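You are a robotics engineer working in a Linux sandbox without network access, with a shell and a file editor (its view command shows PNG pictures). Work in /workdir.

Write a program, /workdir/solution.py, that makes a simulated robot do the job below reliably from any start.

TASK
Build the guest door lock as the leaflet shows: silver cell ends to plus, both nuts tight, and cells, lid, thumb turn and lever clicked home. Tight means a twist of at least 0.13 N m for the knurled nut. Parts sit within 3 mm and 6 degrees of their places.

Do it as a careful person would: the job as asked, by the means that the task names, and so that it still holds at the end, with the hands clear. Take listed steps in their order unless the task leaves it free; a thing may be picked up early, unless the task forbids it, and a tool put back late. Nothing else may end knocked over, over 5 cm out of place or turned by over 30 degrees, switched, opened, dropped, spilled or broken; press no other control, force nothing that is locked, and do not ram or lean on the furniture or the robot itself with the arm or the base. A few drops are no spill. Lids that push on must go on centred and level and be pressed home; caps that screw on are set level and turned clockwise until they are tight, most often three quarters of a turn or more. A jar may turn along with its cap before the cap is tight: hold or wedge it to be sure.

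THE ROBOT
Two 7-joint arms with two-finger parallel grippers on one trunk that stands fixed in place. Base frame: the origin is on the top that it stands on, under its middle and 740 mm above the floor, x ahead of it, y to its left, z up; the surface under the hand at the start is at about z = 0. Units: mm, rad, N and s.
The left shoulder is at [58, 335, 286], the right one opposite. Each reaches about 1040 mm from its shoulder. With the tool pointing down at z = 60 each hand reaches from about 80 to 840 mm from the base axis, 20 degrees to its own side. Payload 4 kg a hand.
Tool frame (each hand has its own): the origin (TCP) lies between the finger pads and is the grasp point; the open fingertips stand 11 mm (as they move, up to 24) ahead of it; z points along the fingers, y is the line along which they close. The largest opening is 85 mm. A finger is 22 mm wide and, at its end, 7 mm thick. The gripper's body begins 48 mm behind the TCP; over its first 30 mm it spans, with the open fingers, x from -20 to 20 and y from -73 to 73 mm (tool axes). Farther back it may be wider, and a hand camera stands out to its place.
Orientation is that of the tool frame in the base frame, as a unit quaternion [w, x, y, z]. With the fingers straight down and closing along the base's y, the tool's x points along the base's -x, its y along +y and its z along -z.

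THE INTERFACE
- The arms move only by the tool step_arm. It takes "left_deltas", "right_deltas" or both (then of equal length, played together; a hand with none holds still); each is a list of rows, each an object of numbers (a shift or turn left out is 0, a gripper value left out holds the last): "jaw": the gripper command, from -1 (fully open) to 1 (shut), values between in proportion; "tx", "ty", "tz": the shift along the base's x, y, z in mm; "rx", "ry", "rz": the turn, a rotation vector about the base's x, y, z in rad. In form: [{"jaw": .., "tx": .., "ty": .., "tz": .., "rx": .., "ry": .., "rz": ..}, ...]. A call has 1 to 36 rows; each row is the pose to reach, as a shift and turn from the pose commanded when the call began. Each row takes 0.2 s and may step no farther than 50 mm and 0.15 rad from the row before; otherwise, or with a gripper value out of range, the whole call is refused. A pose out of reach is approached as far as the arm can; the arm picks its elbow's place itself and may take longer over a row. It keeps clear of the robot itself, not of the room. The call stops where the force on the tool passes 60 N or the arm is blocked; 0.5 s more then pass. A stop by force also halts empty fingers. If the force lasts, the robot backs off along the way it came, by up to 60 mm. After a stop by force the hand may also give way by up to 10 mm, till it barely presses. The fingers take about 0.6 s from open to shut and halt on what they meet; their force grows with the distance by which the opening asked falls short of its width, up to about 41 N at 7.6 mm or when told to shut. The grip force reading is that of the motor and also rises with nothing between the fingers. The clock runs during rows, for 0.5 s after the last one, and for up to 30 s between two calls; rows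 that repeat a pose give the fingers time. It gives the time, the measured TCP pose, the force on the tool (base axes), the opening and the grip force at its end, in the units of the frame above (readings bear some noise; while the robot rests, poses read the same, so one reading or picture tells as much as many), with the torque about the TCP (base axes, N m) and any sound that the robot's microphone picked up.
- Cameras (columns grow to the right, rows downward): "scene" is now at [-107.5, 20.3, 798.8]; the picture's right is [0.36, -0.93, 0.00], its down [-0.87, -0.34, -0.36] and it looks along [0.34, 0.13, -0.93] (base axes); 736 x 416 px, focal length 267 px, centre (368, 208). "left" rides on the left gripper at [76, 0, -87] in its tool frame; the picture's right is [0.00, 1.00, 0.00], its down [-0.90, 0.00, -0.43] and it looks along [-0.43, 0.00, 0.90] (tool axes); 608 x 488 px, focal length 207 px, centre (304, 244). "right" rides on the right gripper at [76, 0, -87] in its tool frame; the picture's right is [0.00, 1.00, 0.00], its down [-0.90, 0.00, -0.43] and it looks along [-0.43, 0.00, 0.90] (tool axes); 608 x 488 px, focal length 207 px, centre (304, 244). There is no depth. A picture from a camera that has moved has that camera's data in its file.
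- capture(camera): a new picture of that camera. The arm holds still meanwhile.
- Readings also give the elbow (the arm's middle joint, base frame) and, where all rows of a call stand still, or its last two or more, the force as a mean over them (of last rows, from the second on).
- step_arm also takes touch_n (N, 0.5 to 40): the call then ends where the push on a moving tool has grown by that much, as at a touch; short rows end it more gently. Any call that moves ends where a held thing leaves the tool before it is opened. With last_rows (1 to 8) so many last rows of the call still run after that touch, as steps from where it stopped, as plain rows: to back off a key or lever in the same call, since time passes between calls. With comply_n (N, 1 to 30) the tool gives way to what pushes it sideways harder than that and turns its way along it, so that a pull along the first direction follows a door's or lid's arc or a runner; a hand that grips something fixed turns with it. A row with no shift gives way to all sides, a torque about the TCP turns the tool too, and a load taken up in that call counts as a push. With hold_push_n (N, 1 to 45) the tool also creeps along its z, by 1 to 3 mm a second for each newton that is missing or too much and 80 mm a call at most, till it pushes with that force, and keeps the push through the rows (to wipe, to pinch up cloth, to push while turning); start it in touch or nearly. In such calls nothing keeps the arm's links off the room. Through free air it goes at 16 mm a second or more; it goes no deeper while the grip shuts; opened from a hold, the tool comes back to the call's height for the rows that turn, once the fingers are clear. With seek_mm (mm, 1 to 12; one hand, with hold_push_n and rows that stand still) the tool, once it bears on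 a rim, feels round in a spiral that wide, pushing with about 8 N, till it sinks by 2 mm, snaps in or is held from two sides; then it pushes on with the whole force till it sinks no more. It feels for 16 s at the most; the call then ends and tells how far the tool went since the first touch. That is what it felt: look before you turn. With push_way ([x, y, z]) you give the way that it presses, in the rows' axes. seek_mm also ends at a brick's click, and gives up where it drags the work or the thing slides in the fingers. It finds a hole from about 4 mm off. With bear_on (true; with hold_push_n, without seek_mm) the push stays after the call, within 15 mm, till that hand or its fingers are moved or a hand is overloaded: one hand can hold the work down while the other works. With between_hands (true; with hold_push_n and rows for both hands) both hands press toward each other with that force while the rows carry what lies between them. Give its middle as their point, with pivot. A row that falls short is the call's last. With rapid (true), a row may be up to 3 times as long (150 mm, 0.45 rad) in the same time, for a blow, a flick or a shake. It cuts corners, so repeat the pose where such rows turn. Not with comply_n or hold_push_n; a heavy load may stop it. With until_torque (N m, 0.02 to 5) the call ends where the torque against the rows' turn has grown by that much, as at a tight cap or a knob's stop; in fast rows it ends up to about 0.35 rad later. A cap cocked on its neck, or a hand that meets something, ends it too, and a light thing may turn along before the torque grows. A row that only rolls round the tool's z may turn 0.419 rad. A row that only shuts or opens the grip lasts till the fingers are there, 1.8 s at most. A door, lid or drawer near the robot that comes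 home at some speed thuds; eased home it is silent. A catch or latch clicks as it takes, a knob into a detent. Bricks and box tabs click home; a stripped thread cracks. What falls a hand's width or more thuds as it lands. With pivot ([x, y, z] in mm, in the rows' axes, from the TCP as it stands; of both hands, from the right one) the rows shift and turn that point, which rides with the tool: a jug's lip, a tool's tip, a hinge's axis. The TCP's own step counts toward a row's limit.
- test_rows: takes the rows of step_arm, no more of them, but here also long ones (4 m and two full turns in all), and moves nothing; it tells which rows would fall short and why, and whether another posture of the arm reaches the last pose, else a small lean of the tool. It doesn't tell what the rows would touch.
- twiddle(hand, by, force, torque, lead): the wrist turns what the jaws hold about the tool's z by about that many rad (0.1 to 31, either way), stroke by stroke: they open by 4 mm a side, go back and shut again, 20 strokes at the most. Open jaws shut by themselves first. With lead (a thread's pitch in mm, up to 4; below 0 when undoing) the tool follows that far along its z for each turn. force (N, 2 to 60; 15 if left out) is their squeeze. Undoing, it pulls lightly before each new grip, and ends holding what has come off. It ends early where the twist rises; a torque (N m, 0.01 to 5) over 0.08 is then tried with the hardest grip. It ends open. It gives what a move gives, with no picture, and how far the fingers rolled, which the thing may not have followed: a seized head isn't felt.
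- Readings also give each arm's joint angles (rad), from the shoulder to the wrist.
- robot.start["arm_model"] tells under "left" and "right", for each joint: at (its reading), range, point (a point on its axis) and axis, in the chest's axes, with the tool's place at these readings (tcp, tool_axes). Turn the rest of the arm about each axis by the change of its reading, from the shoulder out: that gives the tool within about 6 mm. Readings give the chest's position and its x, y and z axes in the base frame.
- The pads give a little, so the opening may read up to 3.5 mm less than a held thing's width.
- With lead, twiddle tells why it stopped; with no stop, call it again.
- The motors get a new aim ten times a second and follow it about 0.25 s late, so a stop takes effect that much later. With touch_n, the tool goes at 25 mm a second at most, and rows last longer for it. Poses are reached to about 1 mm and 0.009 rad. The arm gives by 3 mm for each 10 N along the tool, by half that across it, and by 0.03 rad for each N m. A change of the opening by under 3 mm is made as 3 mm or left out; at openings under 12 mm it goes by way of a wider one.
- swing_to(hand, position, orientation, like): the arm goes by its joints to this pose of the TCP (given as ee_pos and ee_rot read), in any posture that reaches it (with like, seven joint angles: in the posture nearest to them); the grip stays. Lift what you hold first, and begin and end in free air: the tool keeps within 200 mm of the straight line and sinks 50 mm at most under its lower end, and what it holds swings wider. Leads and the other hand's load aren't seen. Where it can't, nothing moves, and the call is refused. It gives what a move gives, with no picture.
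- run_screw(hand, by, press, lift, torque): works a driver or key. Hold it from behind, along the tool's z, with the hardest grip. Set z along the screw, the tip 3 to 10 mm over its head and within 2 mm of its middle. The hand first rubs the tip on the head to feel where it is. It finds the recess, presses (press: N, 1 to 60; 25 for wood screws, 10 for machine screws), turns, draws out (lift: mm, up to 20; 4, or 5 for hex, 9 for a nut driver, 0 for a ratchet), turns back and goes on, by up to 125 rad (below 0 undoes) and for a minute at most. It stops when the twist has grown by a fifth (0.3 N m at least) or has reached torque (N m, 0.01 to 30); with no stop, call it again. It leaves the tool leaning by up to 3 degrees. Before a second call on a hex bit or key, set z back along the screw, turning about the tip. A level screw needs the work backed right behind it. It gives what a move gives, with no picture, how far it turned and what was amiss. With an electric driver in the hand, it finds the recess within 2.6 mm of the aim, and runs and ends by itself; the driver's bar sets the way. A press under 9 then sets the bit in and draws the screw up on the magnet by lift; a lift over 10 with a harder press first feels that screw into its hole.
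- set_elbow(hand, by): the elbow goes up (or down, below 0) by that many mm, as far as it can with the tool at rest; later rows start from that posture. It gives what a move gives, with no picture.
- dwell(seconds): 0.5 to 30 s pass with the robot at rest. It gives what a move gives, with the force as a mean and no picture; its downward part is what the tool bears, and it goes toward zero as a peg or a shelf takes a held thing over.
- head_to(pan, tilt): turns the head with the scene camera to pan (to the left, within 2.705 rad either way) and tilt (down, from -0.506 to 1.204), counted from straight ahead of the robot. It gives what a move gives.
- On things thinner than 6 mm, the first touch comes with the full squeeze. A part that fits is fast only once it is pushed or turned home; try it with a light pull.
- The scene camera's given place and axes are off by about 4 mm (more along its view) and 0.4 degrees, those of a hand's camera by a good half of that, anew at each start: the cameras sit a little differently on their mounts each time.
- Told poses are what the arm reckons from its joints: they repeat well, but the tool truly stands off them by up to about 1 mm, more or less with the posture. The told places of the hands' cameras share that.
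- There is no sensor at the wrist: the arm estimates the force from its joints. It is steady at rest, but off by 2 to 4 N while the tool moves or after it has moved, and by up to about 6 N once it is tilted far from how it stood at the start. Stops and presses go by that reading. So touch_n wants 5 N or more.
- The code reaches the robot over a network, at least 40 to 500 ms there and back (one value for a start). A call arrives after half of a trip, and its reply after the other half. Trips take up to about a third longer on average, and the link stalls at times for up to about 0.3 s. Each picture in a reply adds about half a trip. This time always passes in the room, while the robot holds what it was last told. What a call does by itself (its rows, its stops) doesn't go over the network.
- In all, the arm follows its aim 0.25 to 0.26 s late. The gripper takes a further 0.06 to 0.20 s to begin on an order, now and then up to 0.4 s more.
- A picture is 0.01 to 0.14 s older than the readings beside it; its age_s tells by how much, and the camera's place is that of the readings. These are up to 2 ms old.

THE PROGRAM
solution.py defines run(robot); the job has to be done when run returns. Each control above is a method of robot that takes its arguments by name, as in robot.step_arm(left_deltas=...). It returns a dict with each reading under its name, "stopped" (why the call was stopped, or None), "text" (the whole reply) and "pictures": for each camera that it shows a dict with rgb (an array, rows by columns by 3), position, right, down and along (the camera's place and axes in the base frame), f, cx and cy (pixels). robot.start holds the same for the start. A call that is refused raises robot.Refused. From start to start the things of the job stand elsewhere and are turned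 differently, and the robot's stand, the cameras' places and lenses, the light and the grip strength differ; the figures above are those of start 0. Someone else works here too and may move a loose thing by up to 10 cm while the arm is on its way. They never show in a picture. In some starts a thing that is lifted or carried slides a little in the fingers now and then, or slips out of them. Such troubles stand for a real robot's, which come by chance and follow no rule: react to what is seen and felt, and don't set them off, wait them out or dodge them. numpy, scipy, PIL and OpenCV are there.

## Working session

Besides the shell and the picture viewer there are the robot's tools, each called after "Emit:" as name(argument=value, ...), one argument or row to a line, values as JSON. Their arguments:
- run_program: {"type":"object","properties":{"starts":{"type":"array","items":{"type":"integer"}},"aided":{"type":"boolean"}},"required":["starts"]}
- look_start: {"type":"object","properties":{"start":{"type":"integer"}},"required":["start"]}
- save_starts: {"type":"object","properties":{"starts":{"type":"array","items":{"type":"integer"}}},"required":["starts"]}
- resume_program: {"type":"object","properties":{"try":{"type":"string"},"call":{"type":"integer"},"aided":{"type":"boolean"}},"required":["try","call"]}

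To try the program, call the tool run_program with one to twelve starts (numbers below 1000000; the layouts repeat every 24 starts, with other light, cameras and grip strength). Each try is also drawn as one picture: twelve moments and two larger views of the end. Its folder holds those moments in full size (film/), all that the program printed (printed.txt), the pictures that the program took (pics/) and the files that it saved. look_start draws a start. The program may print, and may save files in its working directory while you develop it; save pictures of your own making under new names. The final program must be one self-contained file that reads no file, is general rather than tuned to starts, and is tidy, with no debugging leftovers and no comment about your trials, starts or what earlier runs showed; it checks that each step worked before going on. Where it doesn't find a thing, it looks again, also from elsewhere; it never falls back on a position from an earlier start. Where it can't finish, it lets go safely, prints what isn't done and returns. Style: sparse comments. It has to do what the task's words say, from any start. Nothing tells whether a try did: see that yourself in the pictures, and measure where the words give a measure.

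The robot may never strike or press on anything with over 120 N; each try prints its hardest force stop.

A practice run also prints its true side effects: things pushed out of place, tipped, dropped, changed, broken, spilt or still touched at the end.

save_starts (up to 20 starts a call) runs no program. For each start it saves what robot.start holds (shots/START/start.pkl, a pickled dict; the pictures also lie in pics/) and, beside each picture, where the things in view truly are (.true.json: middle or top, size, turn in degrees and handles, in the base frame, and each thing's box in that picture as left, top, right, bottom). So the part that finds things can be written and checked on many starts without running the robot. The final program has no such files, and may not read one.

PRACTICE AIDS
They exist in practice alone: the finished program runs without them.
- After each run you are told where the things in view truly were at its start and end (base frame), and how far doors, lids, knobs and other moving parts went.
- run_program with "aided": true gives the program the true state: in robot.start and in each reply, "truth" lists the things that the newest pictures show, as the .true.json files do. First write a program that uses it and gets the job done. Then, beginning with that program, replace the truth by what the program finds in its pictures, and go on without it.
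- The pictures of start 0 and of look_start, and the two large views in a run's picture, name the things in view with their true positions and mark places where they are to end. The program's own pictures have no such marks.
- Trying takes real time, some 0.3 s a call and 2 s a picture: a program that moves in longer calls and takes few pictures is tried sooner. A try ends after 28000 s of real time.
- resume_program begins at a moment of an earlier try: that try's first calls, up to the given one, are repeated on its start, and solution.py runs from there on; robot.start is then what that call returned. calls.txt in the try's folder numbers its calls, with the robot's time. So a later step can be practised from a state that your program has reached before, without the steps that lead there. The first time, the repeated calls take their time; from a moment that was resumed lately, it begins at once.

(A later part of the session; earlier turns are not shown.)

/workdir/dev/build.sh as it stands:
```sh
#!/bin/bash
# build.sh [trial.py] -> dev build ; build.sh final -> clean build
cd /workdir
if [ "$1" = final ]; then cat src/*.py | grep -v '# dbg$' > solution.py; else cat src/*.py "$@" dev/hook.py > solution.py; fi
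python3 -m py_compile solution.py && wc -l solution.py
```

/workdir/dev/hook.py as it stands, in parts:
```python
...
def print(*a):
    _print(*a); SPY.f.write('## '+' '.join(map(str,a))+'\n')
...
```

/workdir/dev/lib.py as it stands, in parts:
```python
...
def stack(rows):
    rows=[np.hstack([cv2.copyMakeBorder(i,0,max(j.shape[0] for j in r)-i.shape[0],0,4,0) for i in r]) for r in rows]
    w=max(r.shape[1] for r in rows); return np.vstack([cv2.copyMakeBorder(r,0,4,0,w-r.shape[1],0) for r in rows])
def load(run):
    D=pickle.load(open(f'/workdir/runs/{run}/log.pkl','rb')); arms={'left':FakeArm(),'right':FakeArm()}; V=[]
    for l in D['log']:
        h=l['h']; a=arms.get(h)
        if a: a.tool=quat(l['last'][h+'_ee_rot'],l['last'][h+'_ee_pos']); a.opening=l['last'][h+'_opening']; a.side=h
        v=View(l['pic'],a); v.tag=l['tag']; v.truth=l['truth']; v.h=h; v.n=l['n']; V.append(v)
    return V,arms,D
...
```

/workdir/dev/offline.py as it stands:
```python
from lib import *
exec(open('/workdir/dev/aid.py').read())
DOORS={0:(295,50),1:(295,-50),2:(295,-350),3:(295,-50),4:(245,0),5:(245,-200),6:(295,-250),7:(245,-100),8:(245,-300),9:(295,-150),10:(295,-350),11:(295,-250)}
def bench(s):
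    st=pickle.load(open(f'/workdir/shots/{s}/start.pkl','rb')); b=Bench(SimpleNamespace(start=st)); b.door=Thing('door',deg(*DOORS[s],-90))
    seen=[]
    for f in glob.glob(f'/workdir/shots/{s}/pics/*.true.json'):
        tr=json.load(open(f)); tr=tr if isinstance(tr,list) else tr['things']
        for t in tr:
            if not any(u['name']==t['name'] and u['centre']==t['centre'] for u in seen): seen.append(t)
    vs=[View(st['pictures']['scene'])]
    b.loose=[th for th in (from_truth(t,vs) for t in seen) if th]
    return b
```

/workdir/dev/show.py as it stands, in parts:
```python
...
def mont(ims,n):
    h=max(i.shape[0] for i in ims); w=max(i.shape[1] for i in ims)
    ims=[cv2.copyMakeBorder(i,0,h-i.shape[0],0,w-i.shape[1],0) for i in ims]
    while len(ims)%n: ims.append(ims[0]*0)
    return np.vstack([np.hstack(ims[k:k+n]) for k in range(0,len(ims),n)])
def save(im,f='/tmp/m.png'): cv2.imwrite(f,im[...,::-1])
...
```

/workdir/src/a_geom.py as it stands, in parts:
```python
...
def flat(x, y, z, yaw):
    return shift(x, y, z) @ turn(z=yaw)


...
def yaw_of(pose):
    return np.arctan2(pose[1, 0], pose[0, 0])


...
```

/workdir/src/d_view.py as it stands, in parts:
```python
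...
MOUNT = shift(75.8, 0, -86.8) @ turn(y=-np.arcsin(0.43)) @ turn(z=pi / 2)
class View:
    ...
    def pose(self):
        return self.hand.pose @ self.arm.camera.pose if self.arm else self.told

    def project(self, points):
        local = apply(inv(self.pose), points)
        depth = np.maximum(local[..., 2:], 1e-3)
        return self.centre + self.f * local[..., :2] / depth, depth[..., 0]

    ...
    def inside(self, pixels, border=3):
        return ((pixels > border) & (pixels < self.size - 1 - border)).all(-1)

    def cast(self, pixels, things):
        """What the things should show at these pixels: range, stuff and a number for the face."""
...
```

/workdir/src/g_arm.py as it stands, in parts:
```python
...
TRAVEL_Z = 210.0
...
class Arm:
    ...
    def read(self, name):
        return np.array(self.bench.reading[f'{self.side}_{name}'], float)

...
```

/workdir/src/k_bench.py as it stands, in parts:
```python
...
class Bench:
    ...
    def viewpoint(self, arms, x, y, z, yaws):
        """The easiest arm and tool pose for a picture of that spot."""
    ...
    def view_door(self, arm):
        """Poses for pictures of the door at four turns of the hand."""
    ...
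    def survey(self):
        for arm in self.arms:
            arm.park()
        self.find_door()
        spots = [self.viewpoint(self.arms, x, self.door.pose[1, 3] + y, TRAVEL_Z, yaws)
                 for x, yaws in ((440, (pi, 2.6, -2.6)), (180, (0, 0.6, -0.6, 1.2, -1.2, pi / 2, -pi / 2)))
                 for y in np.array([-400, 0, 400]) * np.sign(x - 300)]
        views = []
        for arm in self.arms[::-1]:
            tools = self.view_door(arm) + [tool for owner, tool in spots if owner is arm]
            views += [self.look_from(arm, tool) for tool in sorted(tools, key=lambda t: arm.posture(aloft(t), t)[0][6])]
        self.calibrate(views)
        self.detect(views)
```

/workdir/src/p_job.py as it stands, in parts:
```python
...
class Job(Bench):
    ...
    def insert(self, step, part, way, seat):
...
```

View /tmp/m.png

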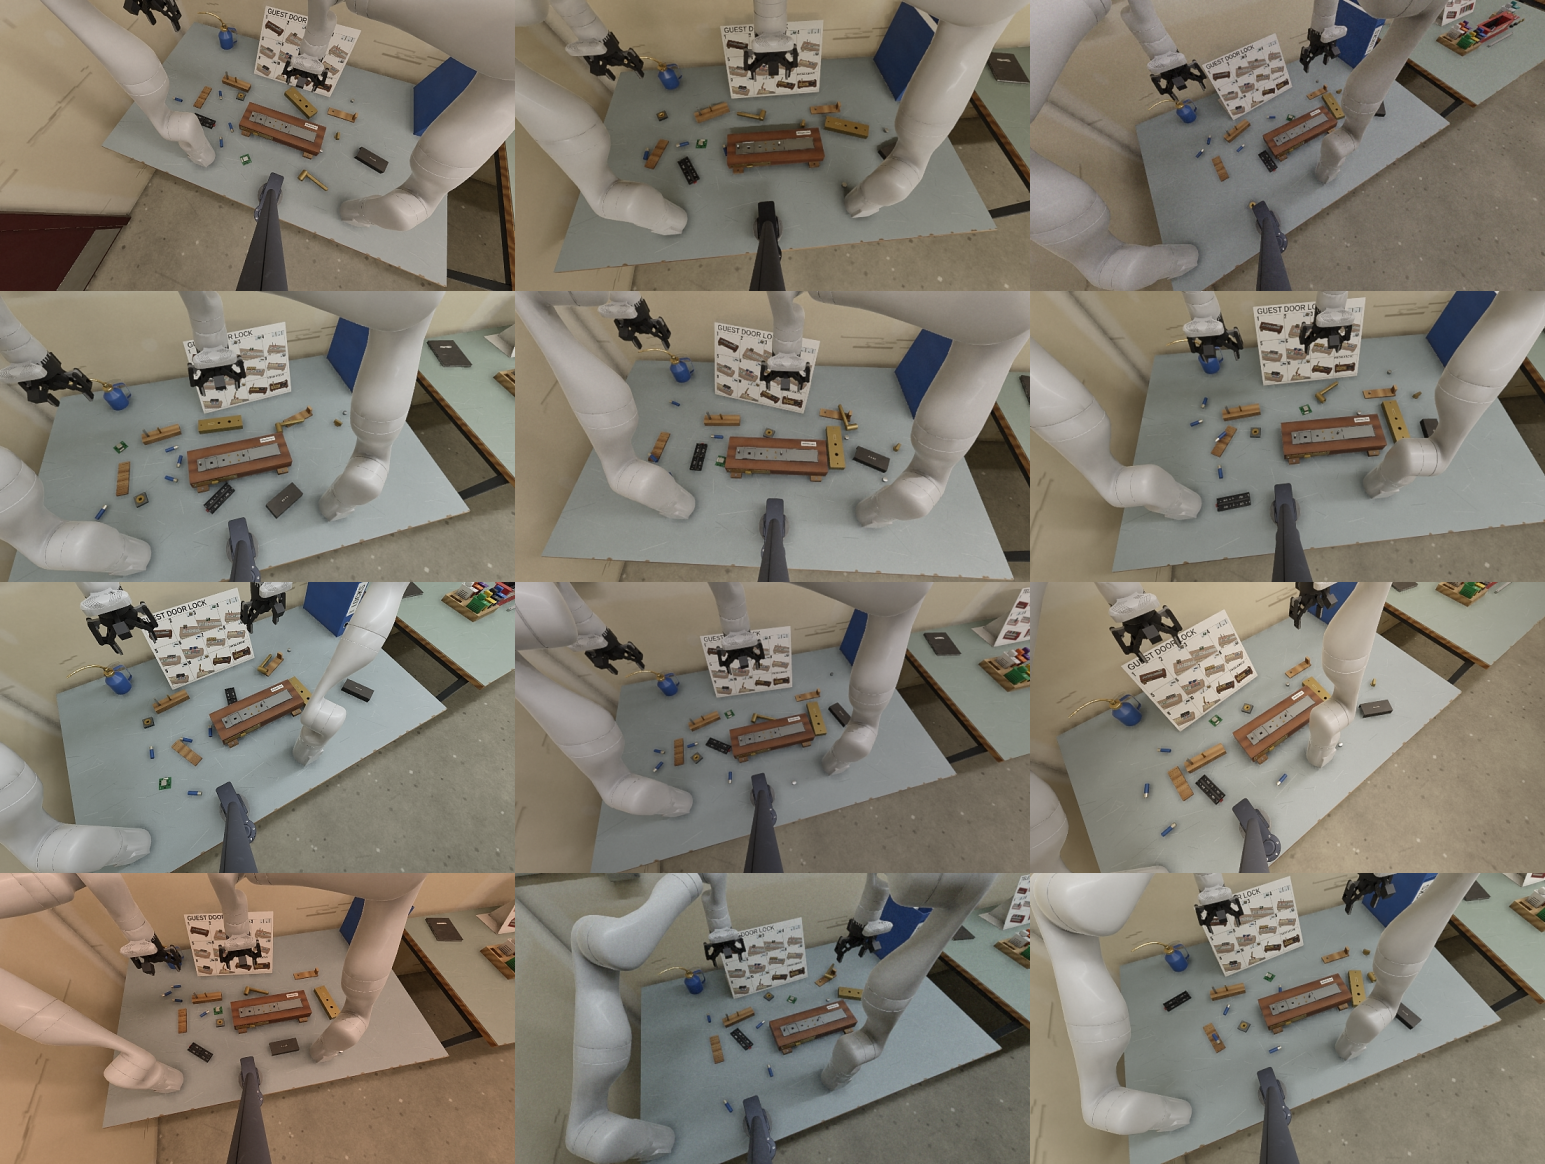

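```bash
cd /workdir/dev; cat > /tmp/cov.py <<'EOF'
import sys; sys.path.insert(0,'/workdir/dev')
from offline import *
ims=[]; P=[]
XF,XR,ZS=map(float,sys.argv[1:4])
for s in (0,2,4,8,9,11):
    b=bench(s); st=b.robot.start; loose=b.loose; b.loose=[]
    spots = [b.viewpoint(b.arms, x, b.door.pose[1, 3] + y, ZS, yaws)
                 for x, yaws in ((XF, (pi, 2.6, -2.6)), (XR, (0, 0.6, -0.6, 1.2, -1.2, pi / 2, -pi / 2)))
                 for y in np.array([-400, 0, 400])]
    print(s,[(a.side[0],int(np.degrees(yaw_of(t)))) if a else None for a,t in spots])
    T=[t for a,t in spots if a]+[t for a in b.arms for t in b.view_door(a)]
    G=np.stack(np.meshgrid(np.arange(700,-60,-5.),np.arange(750,-750,-5.)+b.door.pose[1,3],[7],indexing='ij'),-1)[:,:,0]
    cnt=np.zeros(G.shape[:2])
    for t in T:
        a=SimpleNamespace(tool=t,opening=85,camera=SimpleNamespace(pose=MOUNT)); v=View(st['pictures']['left'],a)
        px,d=v.project(G.reshape(-1,3)); ok=v.inside(px)&(d>20); far=v.cast(px[ok],[b.door,v.hand,b.body])[0]
        r=norm(G.reshape(-1,3)[ok]-v.pose[:3,3],axis=1)
        k=np.flatnonzero(ok)[(far>r)&(r<520)]; cnt.flat[k]+=1
    im=cv2.applyColorMap((cnt.clip(0,5)*50).astype('u1'),cv2.COLORMAP_VIRIDIS)[...,::-1].copy()
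    for th in loose:
        if th.kind=='leaflet': continue
        p=th.skin; im[((700-p[:,0])/5).astype(int).clip(0,151),((750+b.door.pose[1,3]-p[:,1])/5).astype(int)]=(255,0,0)
    ims.append(cv2.resize(im,None,fx=2,fy=2,interpolation=0))
save(mont(ims,2))
for s in range(12):
    b=bench(s); p=np.vstack([t.skin for t in b.loose if t.kind!='leaflet'])-[0,b.door.pose[1,3],0]; print(s,b.door.pose[:2,3],p.min(0)[:2],p.max(0)[:2])
EOF
python3 /tmp/cov.py 440 150 230
```

```text
0 [('r', 0), ('l', 0), ('l', 0), ('r', 111), ('l', 180), ('l', 180)]
2 [('r', 0), ('r', 0), ('l', 0), ('r', 180), ('r', 111), ('l', 180)]
4 [('r', 0), ('l', 0), ('l', 0), ('r', -145), ('l', 180), ('l', 145)]
8 [('r', 0), ('r', 0), ('l', 0), ('r', 180), None, ('l', 180)]
9 [('r', 0), ('r', 0), ('l', 0), ('r', 180), ('r', 180), ('l', -145)]
11 [('r', 0), ('r', 0), ('l', 0), ('r', 180), ('l', 180), ('l', 180)]
0 [295.  50.] [  74.77 -484.56] [604.83 571.22]
1 [295. -50.] [ 124.21 -561.5 ] [549.58 533.16]
2 [ 295. -350.] [  73.24 -544.51] [586.89 517.08]
3 [295. -50.] [  65.53 -511.9 ] [527.87 517.67]
4 [245.   0.] [ 175.13 -499.1 ] [521.09 505.93]
5 [ 245. -200.] [  26.42 -431.16] [560.87 546.84]
6 [ 295. -250.] [ 100.24 -508.71] [571.14 465.86]
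7 [ 245. -100.] [  14.14 -446.83] [567.83 547.53]
8 [ 245. -300.] [   8.76 -480.25] [468.12 558.13]
9 [ 295. -150.] [  82.11 -519.76] [560.59 539.8 ]
10 [ 295. -350.] [  69.16 -498.79] [649.4 453. ]
11 [ 295. -250.] [  32.78 -511.83] [559.   573.68]
```

View /tmp/m.png

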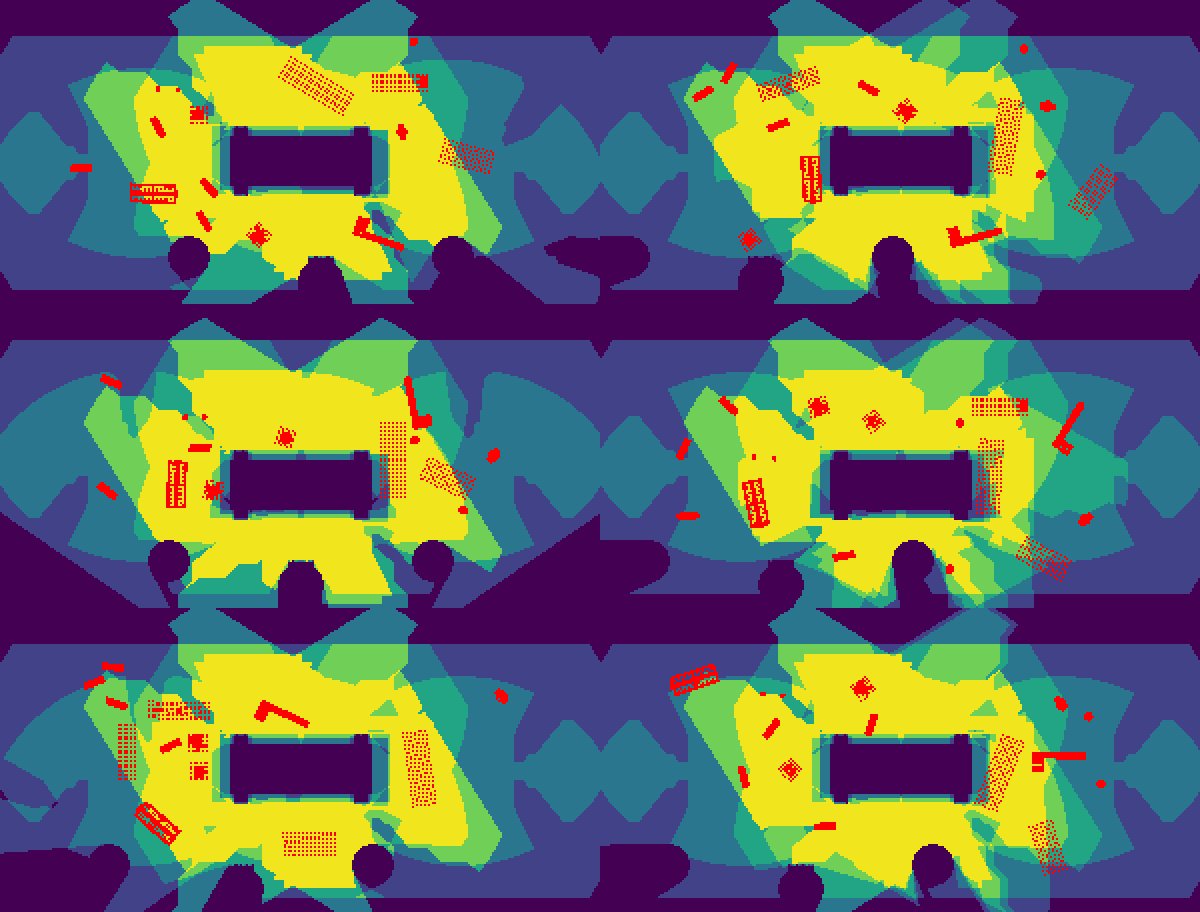

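```bash
cd /workdir; python3 - <<'EOF'
s=open('src/k_bench.py').read()
s=s.replace("""        spots = [self.viewpoint(self.arms, x, self.door.pose[1, 3] + y, TRAVEL_Z, yaws)
                 for x, yaws in ((440, (pi, 2.6, -2.6)), (180, (0, 0.6, -0.6, 1.2, -1.2, pi / 2, -pi / 2)))
                 for y in np.array([-400, 0, 400]) * np.sign(x - 300)]
""","""        door_x, door_y = self.door.pose[:2, 3]
        spots = [self.viewpoint(self.arms, x, door_y + y, 230, yaw + np.array([0, 0.6, -0.6, 1.2, -1.2, 1.6, -1.6]))
                 for x, yaw in ((door_x + 190, pi), (150, 0)) for y in (-400, 0, 400)]
""")
open('src/k_bench.py','w').write(s)
EOF
cat > dev/t1.py <<'EOF'
def run(robot):
    b=Job(robot); b.detect=lambda v:None; b.survey()
EOF
dev/build.sh dev/aid.py dev/t1.py
```

```text
1308 solution.py
```

Emit:
run_program(
  starts=[24,25,26,27,28,29,30,31,32,33,34,35],
  aided=true,
)

```text
start 24: the program ran to its end; ended at 130 s after 54 calls; force stops 0; side effects: none; picture: runs/016_start24/film.png
truly, at the start (base frame, mm): spring cassette middle [413.0, 304.0, 7.0], turned 92.0 degrees; lock circuit board middle [112.0, 153.0, 7.0], turned 43.0 degrees; square spindle middle [477.0, 405.0, 41.0], turned -93.0 degrees; brass tailpiece middle [474.0, 355.0, 34.0], turned -93.0 degrees; cell holder middle [216.0, 415.0, 7.0], turned 88.0 degrees; lock cover middle [484.0, 9.0, 13.0], turned 59.0 degrees; lock cell middle [279.0, 596.0, 7.0], turned 92.0 degrees; lock cell middle [381.0, 404.0, 7.0], turned -149.0 degrees; lock cell middle [147.0, 290.0, 7.0], turned 30.0 degrees; lock cell middle [231.0, 278.0, 7.0], turned -139.0 degrees; knurled nut middle [596.0, -234.0, 7.0], turned 86.0 degrees; battery lid middle [308.0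, -367.0, 13.0], turned -104.0 degrees; thumb turn middle [370.0, -205.0, 11.0], turned 7.0 degrees; door lever middle [115.0, -152.0, 11.0], turned -108.0 degrees; cell rest middle [340.0, 485.0, 5.0], turned -90.0 degrees; spindle block middle [474.0, 355.0, 13.0], turned -93.0 degrees
truly, at the end (base frame, mm): spring cassette middle [413.0, 304.0, 7.0], turned 92.0 degrees; lock circuit board middle [112.0, 153.0, 7.0], turned 43.0 degrees; square spindle middle [477.0, 405.0, 41.0], turned -93.0 degrees; brass tailpiece middle [474.0, 355.0, 34.0], turned -93.0 degrees; cell holder middle [216.0, 415.0, 7.0], turned 88.0 degrees; lock cover middle [484.0, 9.0, 13.0], turned 59.0 degrees; lock cell middle [279.0, 596.0, 7.0], turned 92.0 degrees; lock cell middle [381.0, 404.0, 7.0], turned -149.0 degrees; lock cell middle [147.0, 290.0, 7.0], turned 30.0 degrees; lock cell middle [231.0, 278.0, 7.0], turned -139.0 degrees; knurled nut middle [274.0, -149.0, 7.0], turned 15.0 degrees; knurled nut middle [596.0, -234.0, 7.0], turned 86.0 degrees; battery lid middle [308.0, -367.0, 13.0], turned -104.0 degrees; thumb turn middle [370.0, -205.0, 11.0], turned 7.0 degrees; door lever middle [115.0, -152.0, 11.0], turned -108.0 degrees; spindle block middle [474.0, 355.0, 13.0], turned -93.0 degrees
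scene door [296.17  52.  ]
door [295.    49.67  -0.06] -90.04010923217474 0.7666492638071946 [ 4.05  3.18 -3.78 -3.32 -1.69  3.66] [-0.09 -0.13  2.04  6.86 -4.49 -2.08]
real 126 s, cpu 15 s

start 25: the program ran to its end; ended at 122 s after 55 calls; force stops 0; side effects: none; picture: runs/016_start25/film.png
truly, at the start (base frame, mm): spring cassette middle [523.0, 439.0, 7.0], turned 116.0 degrees; lock circuit board middle [365.0, 254.0, 7.0], turned -96.0 degrees; square spindle middle [499.0, 260.0, 41.0], turned -70.0 degrees; brass tailpiece middle [516.0, 213.0, 34.0], turned -70.0 degrees; cell holder middle [244.0, 295.0, 7.0], turned 29.0 degrees; lock cover middle [385.0, -369.0, 13.0], turned 69.0 degrees; lock cell middle [148.0, 447.0, 7.0], turned 13.0 degrees; lock cell middle [335.0, 475.0, 7.0], turned -3.0 degrees; lock cell middle [322.0, 152.0, 7.0], turned 18.0 degrees; lock cell middle [366.0, 331.0, 7.0], turned 101.0 degrees; knurled nut middle [133.0, -299.0, 7.0], turned 158.0 degrees; knurled nut middle [358.0, -540.0, 7.0], turned 118.0 degrees; battery lid middle [258.0, -543.0, 13.0], turned 111.0 degrees; thumb turn middle [421.0, -186.0, 11.0], turned 164.0 degrees; door lever middle [497.0, 37.0, 11.0], turned 71.0 degrees; cell rest middle [333.0, 433.0, 5.0], turned -109.0 degrees
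truly, at the end (base frame, mm): spring cassette middle [523.0, 439.0, 7.0], turned 116.0 degrees; lock circuit board middle [365.0, 254.0, 7.0], turned -96.0 degrees; square spindle middle [499.0, 260.0, 41.0], turned -70.0 degrees; brass tailpiece middle [516.0, 213.0, 34.0], turned -70.0 degrees; cell holder middle [244.0, 295.0, 7.0], turned 29.0 degrees; lock cover middle [385.0, -369.0, 13.0], turned 69.0 degrees; lock cell middle [148.0, 447.0, 7.0], turned 13.0 degrees; lock cell middle [335.0, 475.0, 7.0], turned -3.0 degrees; lock cell middle [322.0, 152.0, 7.0], turned 18.0 degrees; lock cell middle [366.0, 331.0, 7.0], turned 101.0 degrees; knurled nut middle [133.0, -299.0, 7.0], turned 158.0 degrees; knurled nut middle [358.0, -540.0, 7.0], turned 118.0 degrees; battery lid middle [258.0, -543.0, 13.0], turned 111.0 degrees; thumb turn middle [421.0, -186.0, 11.0], turned 164.0 degrees; door lever middle [497.0, 37.0, 11.0], turned 71.0 degrees; cell rest middle [333.0, 433.0, 5.0], turned -109.0 degrees
scene door [295. -53.]
door [294.92 -50.17  -0.24] -90.00480991323899 0.7495158910754584 [ 1.7   2.26  2.13  3.36  2.28 -0.61] [ -1.11  -1.42  -2.13  -3.92   4.44 -10.34]
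real 131 s, cpu 15 s

start 26: the program ran to its end; ended at 101 s after 51 calls; force stops 0; side effects: none; picture: runs/016_start26/film.png
truly, at the start (base frame, mm): spring cassette middle [101.0, 26.0, 7.0], turned 34.0 degrees; lock circuit board middle [422.0, -364.0, 7.0], turned 130.0 degrees; square spindle middle [475.0, -25.0, 41.0], turned -73.0 degrees; brass tailpiece middle [490.0, -72.0, 34.0], turned -73.0 degrees; cell holder middle [250.0, -129.0, 7.0], turned 4.0 degrees; lock cover middle [359.0, -614.0, 13.0], turned -10.0 degrees; lock cell middle [518.0, 77.0, 7.0], turned -29.0 degrees; lock cell middle [479.0, -271.0, 7.0], turned 60.0 degrees; lock cell middle [387.0, -45.0, 7.0], turned -69.0 degrees; lock cell middle [466.0, 142.0, 7.0], turned -60.0 degrees; knurled nut middle [578.0, -660.0, 7.0], turned 123.0 degrees; knurled nut middle [263.0, -702.0, 7.0], turned 75.0 degrees; battery lid middle [221.0, -834.0, 13.0], turned 142.0 degrees; thumb turn middle [434.0, -719.0, 11.0], turned 86.0 degrees; door lever middle [121.0, -537.0, 11.0], turned -73.0 degrees; spindle block middle [490.0, -72.0, 13.0], turned -73.0 degrees
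truly, at the end (base frame, mm): spring cassette middle [101.0, 26.0, 7.0], turned 34.0 degrees; lock circuit board middle [422.0, -364.0, 7.0], turned 130.0 degrees; square spindle middle [475.0, -25.0, 41.0], turned -73.0 degrees; cell holder middle [250.0, -129.0, 7.0], turned 4.0 degrees; lock cover middle [359.0, -614.0, 13.0], turned -10.0 degrees; lock cell middle [518.0, 77.0, 7.0], turned -29.0 degrees; lock cell middle [479.0, -271.0, 7.0], turned 60.0 degrees; lock cell middle [387.0, -45.0, 7.0], turned -69.0 degrees; lock cell middle [466.0, 142.0, 7.0], turned -60.0 degrees; knurled nut middle [578.0, -660.0, 7.0], turned 123.0 degrees; knurled nut middle [263.0, -702.0, 7.0], turned 75.0 degrees; battery lid middle [221.0, -834.0, 13.0], turned 142.0 degrees; thumb turn middle [434.0, -719.0, 11.0], turned 86.0 degrees; spindle block middle [490.0, -72.0, 13.0], turned -73.0 degrees; cell rest middle [340.0, 85.0, 5.0], turned -90.0 degrees; leaflet middle [693.0, -280.0, 133.0], turned -83.0 degrees
scene door [ 296.17 -353.  ]
door [ 294.97 -350.19    0.82] -89.98620222725879 0.8003783884278679 [ 0.19  0.28 -0.51  1.53  1.35  3.67] [-1.01  2.95 -5.28  2.21 -0.41 -0.94]
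real 87 s, cpu 13 s

start 27: the program ran to its end; ended at 117 s after 55 calls; force stops 0; side effects: none; picture: runs/016_start27/film.png
truly, at the start (base frame, mm): spring cassette middle [240.0, 318.0, 7.0], turned -74.0 degrees; lock circuit board middle [483.0, 406.0, 7.0], turned 127.0 degrees; square spindle middle [492.0, 289.0, 41.0], turned -83.0 degrees; brass tailpiece middle [499.0, 239.0, 34.0], turned -83.0 degrees; cell holder middle [180.0, 50.0, 7.0], turned -55.0 degrees; lock cover middle [492.0, -5.0, 13.0], turned 85.0 degrees; lock cell middle [359.0, 177.0, 7.0], turned 162.0 degrees; lock cell middle [227.0, 448.0, 7.0], turned -34.0 degrees; lock cell middle [293.0, 210.0, 7.0], turned -121.0 degrees; lock cell middle [423.0, 204.0, 7.0], turned -79.0 degrees; knurled nut middle [430.0, -553.0, 7.0], turned 45.0 degrees; battery lid middle [118.0, -173.0, 13.0], turned 116.0 degrees; thumb turn middle [384.0, -497.0, 11.0], turned -145.0 degrees; door lever middle [412.0, -292.0, 18.0], turned 107.0 degrees; cell rest middle [340.0, 385.0, 5.0], turned -90.0 degrees; spindle block middle [499.0, 239.0, 13.0], turned -83.0 degrees
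truly, at the end (base frame, mm): spring cassette middle [240.0, 318.0, 7.0], turned -74.0 degrees; lock circuit board middle [483.0, 406.0, 7.0], turned 127.0 degrees; square spindle middle [492.0, 289.0, 41.0], turned -83.0 degrees; brass tailpiece middle [499.0, 239.0, 34.0], turned -83.0 degrees; cell holder middle [180.0, 50.0, 7.0], turned -55.0 degrees; lock cover middle [492.0, -5.0, 13.0], turned 85.0 degrees; lock cell middle [359.0, 177.0, 7.0], turned 162.0 degrees; lock cell middle [227.0, 448.0, 7.0], turned -34.0 degrees; lock cell middle [293.0, 210.0, 7.0], turned -121.0 degrees; lock cell middle [423.0, 204.0, 7.0], turned -79.0 degrees; knurled nut middle [430.0, -553.0, 7.0], turned 45.0 degrees; battery lid middle [118.0, -173.0, 13.0], turned 116.0 degrees; thumb turn middle [384.0, -497.0, 11.0], turned -145.0 degrees; door lever middle [412.0, -292.0, 18.0], turned 107.0 degrees; cell rest middle [340.0, 385.0, 5.0], turned -90.0 degrees; spindle block middle [499.0, 239.0, 13.0], turned -83.0 degrees
scene door [289. -56.]
door [294.84 -50.32   0.36] -90.0473386610779 0.7937224206422823 [ 0.67  2.14 -0.38 -3.01 -3.71 -4.58] [ 0.6  -0.96 -3.3   1.47  1.67 -3.87]
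real 115 s, cpu 14 s

start 28: the program ran to its end; ended at 131 s after 54 calls; force stops 0; side effects: none; picture: runs/016_start28/film.png
truly, at the start (base frame, mm): spring cassette middle [366.0, 36.0, 7.0], turned 160.0 degrees; lock circuit board middle [234.0, 216.0, 7.0], turned -11.0 degrees; square spindle middle [416.0, 288.0, 41.0], turned -88.0 degrees; brass tailpiece middle [418.0, 238.0, 34.0], turned -88.0 degrees; cell holder middle [251.0, 308.0, 7.0], turned 178.0 degrees; lock cover middle [310.0, -232.0, 13.0], turned 0.0 degrees; lock cell middle [505.0, 471.0, 7.0], turned 67.0 degrees; lock cell middle [340.0, 250.0, 7.0], turned 87.0 degrees; lock cell middle [155.0, 392.0, 7.0], turned -142.0 degrees; lock cell middle [233.0, 482.0, 16.0], turned 52.0 degrees; knurled nut middle [359.0, -287.0, 7.0], turned -101.0 degrees; knurled nut middle [184.0, -408.0, 7.0], turned 83.0 degrees; battery lid middle [264.0, -369.0, 13.0], turned -114.0 degrees; thumb turn middle [320.0, -484.0, 11.0], turned -37.0 degrees; door lever middle [457.0, -298.0, 18.0], turned -170.0 degrees; oil can middle [660.0, 500.0, 93.0], turned -70.0 degrees
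truly, at the end (base frame, mm): spring cassette middle [366.0, 36.0, 7.0], turned 160.0 degrees; lock circuit board middle [234.0, 216.0, 7.0], turned -11.0 degrees; brass tailpiece middle [418.0, 238.0, 34.0], turned -88.0 degrees; cell holder middle [251.0, 308.0, 7.0], turned 178.0 degrees; lock cover middle [310.0, -232.0, 13.0], turned 0.0 degrees; lock cell middle [340.0, 250.0, 7.0], turned 87.0 degrees; lock cell middle [155.0, 392.0, 7.0], turned -142.0 degrees; lock cell middle [233.0, 482.0, 16.0], turned 52.0 degrees; knurled nut middle [359.0, -287.0, 7.0], turned -101.0 degrees; knurled nut middle [184.0, -408.0, 7.0], turned 83.0 degrees; battery lid middle [264.0, -369.0, 13.0], turned -114.0 degrees; thumb turn middle [320.0, -484.0, 11.0], turned -37.0 degrees; door lever middle [457.0, -298.0, 18.0], turned -170.0 degrees; spindle block middle [418.0, 238.0, 13.0], turned -88.0 degrees; cell rest middle [287.0, 478.0, 5.0], turned -97.0 degrees; leaflet middle [615.0, 72.0, 133.0], turned -103.0 degrees
scene door [128.33  -1.33]
door [114.38  -1.38   1.98] -89.47124330860814 0.09331985958836465 [-0.8   0.44  2.03 -0.1   5.86 -4.02] [ -0.1   -1.97  -1.36 -14.91   8.18  -2.31]
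real 119 s, cpu 17 s

start 29: the program ran to its end; ended at 129 s after 54 calls; force stops 0; side effects: none; picture: runs/016_start29/film.png
truly, at the start (base frame, mm): spring cassette middle [312.0, 87.0, 7.0], turned -97.0 degrees; lock circuit board middle [399.0, -124.0, 7.0], turned 106.0 degrees; square spindle middle [401.0, 188.0, 41.0], turned -84.0 degrees; brass tailpiece middle [407.0, 139.0, 34.0], turned -84.0 degrees; cell holder middle [53.0, 176.0, 7.0], turned -85.0 degrees; lock cover middle [299.0, -471.0, 13.0], turned 0.0 degrees; lock cell middle [303.0, 221.0, 16.0], turned 132.0 degrees; lock cell middle [473.0, 295.0, 7.0], turned 165.0 degrees; lock cell middle [166.0, 222.0, 7.0], turned 9.0 degrees; lock cell middle [381.0, 321.0, 7.0], turned -70.0 degrees; knurled nut middle [552.0, -526.0, 7.0], turned 116.0 degrees; knurled nut middle [357.0, -339.0, 7.0], turned 47.0 degrees; battery lid middle [227.0, -598.0, 13.0], turned -5.0 degrees; thumb turn middle [415.0, -602.0, 11.0], turned 111.0 degrees; door lever middle [470.0, -237.0, 11.0], turned -58.0 degrees; spindle block middle [407.0, 139.0, 13.0], turned -84.0 degrees
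truly, at the end (base frame, mm): spring cassette middle [312.0, 87.0, 7.0], turned -97.0 degrees; lock circuit board middle [399.0, -124.0, 7.0], turned 106.0 degrees; square spindle middle [401.0, 188.0, 41.0], turned -84.0 degrees; cell holder middle [53.0, 176.0, 7.0], turned -85.0 degrees; lock cover middle [299.0, -471.0, 13.0], turned 0.0 degrees; lock cell middle [303.0, 221.0, 16.0], turned 132.0 degrees; lock cell middle [166.0, 222.0, 7.0], turned 9.0 degrees; knurled nut middle [552.0, -526.0, 7.0], turned 116.0 degrees; knurled nut middle [357.0, -339.0, 7.0], turned 47.0 degrees; battery lid middle [227.0, -598.0, 13.0], turned -5.0 degrees; thumb turn middle [415.0, -602.0, 11.0], turned 111.0 degrees; door lever middle [470.0, -237.0, 11.0], turned -58.0 degrees; lever rest middle [445.0, -450.0, 20.0], turned 180.0 degrees
scene door [ 128.33 -197.  ]
door [ 112.01 -202.63   -0.85] -91.27828582481392 0.07148160184731898 [ 0.9   1.35  1.25 14.48  7.17 -0.23] [ -1.7   -1.06  -1.43  -8.43  16.46 -10.77]
real 115 s, cpu 17 s

start 30: the program ran to its end; ended at 114 s after 55 calls; force stops 0; side effects: none; picture: runs/016_start30/film.png
truly, at the start (base frame, mm): spring cassette middle [483.0, 170.0, 7.0], turned 175.0 degrees; lock circuit board middle [206.0, 188.0, 7.0], turned -110.0 degrees; square spindle middle [529.0, 101.0, 41.0], turned -86.0 degrees; brass tailpiece middle [533.0, 51.0, 34.0], turned -86.0 degrees; cell holder middle [421.0, -187.0, 7.0], turned -14.0 degrees; lock cover middle [292.0, -473.0, 13.0], turned 5.0 degrees; lock cell middle [323.0, -42.0, 7.0], turned -21.0 degrees; lock cell middle [345.0, 195.0, 7.0], turned -11.0 degrees; lock cell middle [333.0, 59.0, 7.0], turned 48.0 degrees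; lock cell middle [119.0, 103.0, 7.0], turned -121.0 degrees; knurled nut middle [552.0, -570.0, 7.0], turned 179.0 degrees; knurled nut middle [392.0, -730.0, 7.0], turned 86.0 degrees; battery lid middle [192.0, -704.0, 13.0], turned 29.0 degrees; thumb turn middle [103.0, -463.0, 11.0], turned 6.0 degrees; door lever middle [519.0, -426.0, 16.0], turned -54.0 degrees; spindle block middle [533.0, 51.0, 13.0], turned -86.0 degrees
truly, at the end (base frame, mm): spring cassette middle [483.0, 170.0, 7.0], turned 175.0 degrees; lock circuit board middle [206.0, 188.0, 7.0], turned -110.0 degrees; square spindle middle [529.0, 101.0, 41.0], turned -86.0 degrees; brass tailpiece middle [533.0, 51.0, 34.0], turned -86.0 degrees; cell holder middle [421.0, -187.0, 7.0], turned -14.0 degrees; lock cover middle [292.0, -473.0, 13.0], turned 5.0 degrees; lock cell middle [323.0, -42.0, 7.0], turned -21.0 degrees; lock cell middle [345.0, 195.0, 7.0], turned -11.0 degrees; lock cell middle [333.0, 59.0, 7.0], turned 48.0 degrees; lock cell middle [119.0, 103.0, 7.0], turned -121.0 degrees; knurled nut middle [552.0, -570.0, 7.0], turned 179.0 degrees; knurled nut middle [392.0, -730.0, 7.0], turned 86.0 degrees; battery lid middle [192.0, -704.0, 13.0], turned 29.0 degrees; door lever middle [519.0, -426.0, 16.0], turned -54.0 degrees; cell rest middle [282.0, 77.0, 5.0], turned -65.0 degrees; spindle block middle [533.0, 51.0, 13.0], turned -86.0 degrees
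scene door [ 290.17 -257.  ]
door [ 295.27 -249.66   -0.45] -89.98959094446298 0.708942184656948 [ 0.67 -0.36  2.64  0.6   0.27 -2.1 ] [-0.85 -0.2  -3.96  1.39  0.11  0.51]
real 130 s, cpu 16 s

start 31: the program ran to its end; ended at 109 s after 51 calls; force stops 0; side effects: none; picture: runs/016_start31/film.png
truly, at the start (base frame, mm): spring cassette middle [238.0, 256.0, 7.0], turned -148.0 degrees; lock circuit board middle [437.0, 79.0, 7.0], turned 108.0 degrees; square spindle middle [408.0, 252.0, 41.0], turned -76.0 degrees; brass tailpiece middle [420.0, 203.0, 34.0], turned -76.0 degrees; cell holder middle [272.0, 152.0, 7.0], turned 52.0 degrees; lock cover middle [297.0, -342.0, 13.0], turned -6.0 degrees; lock cell middle [307.0, 269.0, 7.0], turned -83.0 degrees; lock cell middle [112.0, 121.0, 7.0], turned 169.0 degrees; lock cell middle [311.0, 420.0, 7.0], turned -117.0 degrees; lock cell middle [238.0, 425.0, 7.0], turned 135.0 degrees; knurled nut middle [559.0, -538.0, 7.0], turned 38.0 degrees; knurled nut middle [23.0, -141.0, 7.0], turned -174.0 degrees; battery lid middle [287.0, -471.0, 13.0], turned 16.0 degrees; door lever middle [352.0, -86.0, 11.0], turned -118.0 degrees; oil can middle [660.0, 400.0, 93.0], turned -70.0 degrees; cell rest middle [290.0, 335.0, 5.0], turned -90.0 degrees
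truly, at the end (base frame, mm): spring cassette middle [238.0, 256.0, 7.0], turned -148.0 degrees; lock circuit board middle [437.0, 79.0, 7.0], turned 108.0 degrees; square spindle middle [408.0, 252.0, 41.0], turned -76.0 degrees; cell holder middle [272.0, 152.0, 7.0], turned 52.0 degrees; lock cover middle [297.0, -342.0, 13.0], turned -6.0 degrees; lock cell middle [307.0, 269.0, 7.0], turned -83.0 degrees; lock cell middle [112.0, 121.0, 7.0], turned 169.0 degrees; lock cell middle [311.0, 420.0, 7.0], turned -117.0 degrees; lock cell middle [238.0, 425.0, 7.0], turned 135.0 degrees; knurled nut middle [559.0, -538.0, 7.0], turned 38.0 degrees; knurled nut middle [23.0, -141.0, 7.0], turned -174.0 degrees; battery lid middle [287.0, -471.0, 13.0], turned 16.0 degrees; thumb turn middle [281.0, -617.0, 11.0], turned -147.0 degrees; door lever middle [352.0, -86.0, 11.0], turned -118.0 degrees; spindle block middle [420.0, 203.0, 13.0], turned -76.0 degrees; cell rest middle [290.0, 335.0, 5.0], turned -90.0 degrees
scene door [157.5 -95. ]
door [ 160.92 -100.8     0.59] -88.0582653648079 0.15659090768650719 [-0.68  1.81  1.94  3.92  0.99  2.49] [-1.95  1.99 -0.81  7.4   5.23 -3.39]
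real 104 s, cpu 14 s

start 32: the program ran to its end; ended at 110 s after 52 calls; force stops 0; side effects: none; picture: runs/016_start32/film.png
truly, at the start (base frame, mm): spring cassette middle [407.0, -234.0, 7.0], turned 34.0 degrees; lock circuit board middle [443.0, -96.0, 7.0], turned 102.0 degrees; square spindle middle [318.0, 65.0, 41.0], turned -96.0 degrees; brass tailpiece middle [313.0, 15.0, 34.0], turned -96.0 degrees; cell holder middle [199.0, 60.0, 7.0], turned 11.0 degrees; lock cover middle [268.0, -524.0, 13.0], turned -3.0 degrees; lock cell middle [70.0, -160.0, 7.0], turned 101.0 degrees; lock cell middle [337.0, 241.0, 7.0], turned 154.0 degrees; lock cell middle [445.0, 128.0, 7.0], turned 47.0 degrees; lock cell middle [170.0, 230.0, 7.0], turned -84.0 degrees; knurled nut middle [37.0, -425.0, 7.0], turned 174.0 degrees; knurled nut middle [402.0, -451.0, 7.0], turned 85.0 degrees; battery lid middle [62.0, -659.0, 13.0], turned -117.0 degrees; thumb turn middle [161.0, -763.0, 11.0], turned 127.0 degrees; door lever middle [389.0, -733.0, 11.0], turned 146.0 degrees; leaflet middle [603.0, -154.0, 133.0], turned -83.0 degrees
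truly, at the end (base frame, mm): spring cassette middle [407.0, -234.0, 7.0], turned 34.0 degrees; lock circuit board middle [443.0, -96.0, 7.0], turned 102.0 degrees; square spindle middle [318.0, 65.0, 41.0], turned -96.0 degrees; brass tailpiece middle [313.0, 15.0, 34.0], turned -96.0 degrees; cell holder middle [199.0, 60.0, 7.0], turned 11.0 degrees; lock cover middle [268.0, -524.0, 13.0], turned -3.0 degrees; lock cell middle [70.0, -160.0, 7.0], turned 101.0 degrees; lock cell middle [337.0, 241.0, 7.0], turned 154.0 degrees; lock cell middle [445.0, 128.0, 7.0], turned 47.0 degrees; lock cell middle [170.0, 230.0, 7.0], turned -84.0 degrees; knurled nut middle [37.0, -425.0, 7.0], turned 174.0 degrees; knurled nut middle [402.0, -451.0, 7.0], turned 85.0 degrees; battery lid middle [62.0, -659.0, 13.0], turned -117.0 degrees; thumb turn middle [161.0, -763.0, 11.0], turned 127.0 degrees; door lever middle [389.0, -733.0, 11.0], turned 146.0 degrees; cell rest middle [290.0, 135.0, 5.0], turned -90.0 degrees
scene door [ 244.   -306.17]
door [ 245.17 -300.12    0.25] -90.02387571923929 0.7437685147295356 [-3.66 -1.2  -1.59 -1.38  0.83 -0.01] [-2.6  -0.73  0.37  3.02 -2.6  -1.29]
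real 112 s, cpu 14 s

start 33: the program ran to its end; ended at 116 s after 55 calls; force stops 0; side effects: none; picture: runs/016_start33/film.png
truly, at the start (base frame, mm): spring cassette middle [291.0, 102.0, 7.0], turned -91.0 degrees; lock circuit board middle [363.0, 106.0, 7.0], turned -89.0 degrees; square spindle middle [445.0, 203.0, 41.0], turned -92.0 degrees; brass tailpiece middle [443.0, 153.0, 34.0], turned -92.0 degrees; cell holder middle [163.0, 208.0, 7.0], turned -131.0 degrees; lock cover middle [299.0, -449.0, 13.0], turned 8.0 degrees; lock cell middle [355.0, 174.0, 7.0], turned -64.0 degrees; lock cell middle [513.0, 364.0, 7.0], turned 111.0 degrees; lock cell middle [461.0, 309.0, 7.0], turned 72.0 degrees; lock cell middle [552.0, 317.0, 7.0], turned 86.0 degrees; knurled nut middle [250.0, -534.0, 7.0], turned 75.0 degrees; battery lid middle [111.0, -173.0, 13.0], turned -89.0 degrees; thumb turn middle [479.0, -654.0, 11.0], turned 41.0 degrees; door lever middle [424.0, -103.0, 11.0], turned -115.0 degrees; oil can middle [710.0, 350.0, 93.0], turned -70.0 degrees; cell rest middle [340.0, 285.0, 5.0], turned -90.0 degrees
truly, at the end (base frame, mm): spring cassette middle [291.0, 102.0, 7.0], turned -91.0 degrees; lock circuit board middle [363.0, 106.0, 7.0], turned -89.0 degrees; square spindle middle [445.0, 203.0, 41.0], turned -92.0 degrees; brass tailpiece middle [443.0, 153.0, 34.0], turned -92.0 degrees; cell holder middle [163.0, 208.0, 7.0], turned -131.0 degrees; lock cover middle [299.0, -449.0, 13.0], turned 8.0 degrees; lock cell middle [355.0, 174.0, 7.0], turned -64.0 degrees; lock cell middle [513.0, 364.0, 7.0], turned 111.0 degrees; lock cell middle [461.0, 309.0, 7.0], turned 72.0 degrees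; lock cell middle [552.0, 317.0, 7.0], turned 86.0 degrees; knurled nut middle [250.0, -534.0, 7.0], turned 75.0 degrees; battery lid middle [111.0, -173.0, 13.0], turned -89.0 degrees; thumb turn middle [479.0, -654.0, 11.0], turned 41.0 degrees; door lever middle [424.0, -103.0, 11.0], turned -115.0 degrees; cell rest middle [340.0, 285.0, 5.0], turned -90.0 degrees; spindle block middle [443.0, 153.0, 13.0], turned -92.0 degrees
scene door [ 298. -149.]
door [ 295.21 -150.48    0.42] -90.04732929301343 0.7800717639600776 [ 0.92 -0.29 -4.17 -0.97 -2.96  2.03] [ 1.06  2.13  2.38  1.18 -1.07  2.06]
real 128 s, cpu 15 s

start 34: the program ran to its end; ended at 105 s after 54 calls; force stops 0; side effects: none; picture: runs/016_start34/film.png
truly, at the start (base frame, mm): spring cassette middle [541.0, -222.0, 7.0], turned -151.0 degrees; lock circuit board middle [488.0, -329.0, 7.0], turned 44.0 degrees; square spindle middle [454.0, 4.0, 41.0], turned -80.0 degrees; brass tailpiece middle [463.0, -45.0, 34.0], turned -80.0 degrees; cell holder middle [347.0, -31.0, 7.0], turned 24.0 degrees; lock cover middle [401.0, -649.0, 13.0], turned -119.0 degrees; lock cell middle [170.0, -103.0, 7.0], turned -2.0 degrees; lock cell middle [394.0, -132.0, 7.0], turned -62.0 degrees; lock cell middle [510.0, 90.0, 7.0], turned 1.0 degrees; lock cell middle [95.0, 88.0, 7.0], turned 20.0 degrees; knurled nut middle [283.0, -650.0, 7.0], turned -109.0 degrees; knurled nut middle [422.0, -498.0, 7.0], turned -44.0 degrees; battery lid middle [144.0, -584.0, 13.0], turned -50.0 degrees; thumb turn middle [280.0, -837.0, 11.0], turned 9.0 degrees; door lever middle [588.0, -609.0, 17.0], turned -43.0 degrees; spindle block middle [463.0, -45.0, 13.0], turned -80.0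 degrees
truly, at the end (base frame, mm): spring cassette middle [541.0, -222.0, 7.0], turned -151.0 degrees; lock circuit board middle [488.0, -329.0, 7.0], turned 44.0 degrees; square spindle middle [454.0, 4.0, 41.0], turned -80.0 degrees; brass tailpiece middle [463.0, -45.0, 34.0], turned -80.0 degrees; cell holder middle [347.0, -31.0, 7.0], turned 24.0 degrees; lock cover middle [401.0, -649.0, 13.0], turned -119.0 degrees; lock cell middle [170.0, -103.0, 7.0], turned -2.0 degrees; lock cell middle [394.0, -132.0, 7.0], turned -62.0 degrees; lock cell middle [510.0, 90.0, 7.0], turned 1.0 degrees; lock cell middle [95.0, 88.0, 7.0], turned 20.0 degrees; knurled nut middle [283.0, -650.0, 7.0], turned -109.0 degrees; knurled nut middle [422.0, -498.0, 7.0], turned -44.0 degrees; thumb turn middle [280.0, -837.0, 11.0], turned 9.0 degrees; door lever middle [588.0, -609.0, 17.0], turned -43.0 degrees; spindle block middle [463.0, -45.0, 13.0], turned -80.0 degrees; cell rest middle [340.0, 85.0, 5.0], turned -90.0 degrees
scene door [ 289. -341.]
door [ 295.07 -350.33    0.41] -90.01937683082524 0.7611308276109362 [ 1.27  0.55 -0.83  0.86  1.5  -1.87] [-2.05  1.49  2.07  0.5   1.22 -2.2 ]
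real 111 s, cpu 16 s

start 35: the program ran to its end; ended at 99 s after 55 calls; force stops 0; side effects: none; picture: runs/016_start35/film.png
truly, at the start (base frame, mm): spring cassette middle [296.0, 24.0, 7.0], turned 135.0 degrees; lock circuit board middle [499.0, -158.0, 7.0], turned -52.0 degrees; square spindle middle [485.0, 93.0, 41.0], turned -95.0 degrees; brass tailpiece middle [481.0, 43.0, 34.0], turned -95.0 degrees; cell holder middle [520.0, 266.0, 7.0], turned -72.0 degrees; lock cover middle [288.0, -499.0, 13.0], turned -22.0 degrees; lock cell middle [278.0, 141.0, 16.0], turned -164.0 degrees; lock cell middle [398.0, 71.0, 7.0], turned -38.0 degrees; lock cell middle [154.0, -63.0, 7.0], turned -86.0 degrees; lock cell middle [408.0, -178.0, 7.0], turned -18.0 degrees; knurled nut middle [260.0, -753.0, 7.0], turned 128.0 degrees; knurled nut middle [428.0, -722.0, 7.0], turned 0.0 degrees; battery lid middle [101.0, -620.0, 13.0], turned -162.0 degrees; thumb turn middle [461.0, -652.0, 11.0], turned 45.0 degrees; door lever middle [316.0, -646.0, 11.0], turned -91.0 degrees; lever rest middle [495.0, -500.0, 20.0], turned -180.0 degrees
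truly, at the end (base frame, mm): spring cassette middle [296.0, 24.0, 7.0], turned 135.0 degrees; lock circuit board middle [499.0, -158.0, 7.0], turned -52.0 degrees; square spindle middle [485.0, 93.0, 41.0], turned -95.0 degrees; brass tailpiece middle [481.0, 43.0, 34.0], turned -95.0 degrees; cell holder middle [520.0, 266.0, 7.0], turned -72.0 degrees; lock cover middle [288.0, -499.0, 13.0], turned -22.0 degrees; lock cell middle [278.0, 141.0, 16.0], turned -164.0 degrees; lock cell middle [398.0, 71.0, 7.0], turned -38.0 degrees; lock cell middle [154.0, -63.0, 7.0], turned -86.0 degrees; lock cell middle [408.0, -178.0, 7.0], turned -18.0 degrees; knurled nut middle [260.0, -753.0, 7.0], turned 128.0 degrees; knurled nut middle [428.0, -722.0, 7.0], turned 0.0 degrees; battery lid middle [101.0, -620.0, 13.0], turned -162.0 degrees; thumb turn middle [461.0, -652.0, 11.0], turned 45.0 degrees; door lever middle [316.0, -646.0, 11.0], turned -91.0 degrees; cell rest middle [294.0, 151.0, 5.0], turned -77.0 degrees
scene door [ 295. -245.]
door [ 294.91 -250.36    0.45] -90.0374767464911 0.8056176542622263 [-0.33  3.1   1.77 -0.88 -0.36  4.81] [ 1.44 -2.74 -1.9  -2.15 -2.6   1.51]
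real 116 s, cpu 15 s
```

```bash
cd /workdir/dev; ./p <<'EOF'
ims=[]
for s in (28,29,31,32):
    D=pickle.load(open(f'/workdir/runs/016_start{s}/log.pkl','rb'))
    ims.append(D['log'][0]['pic']['rgb'][...,:3])
save(mont(ims,2))
EOF
```

```text
(no output)
```

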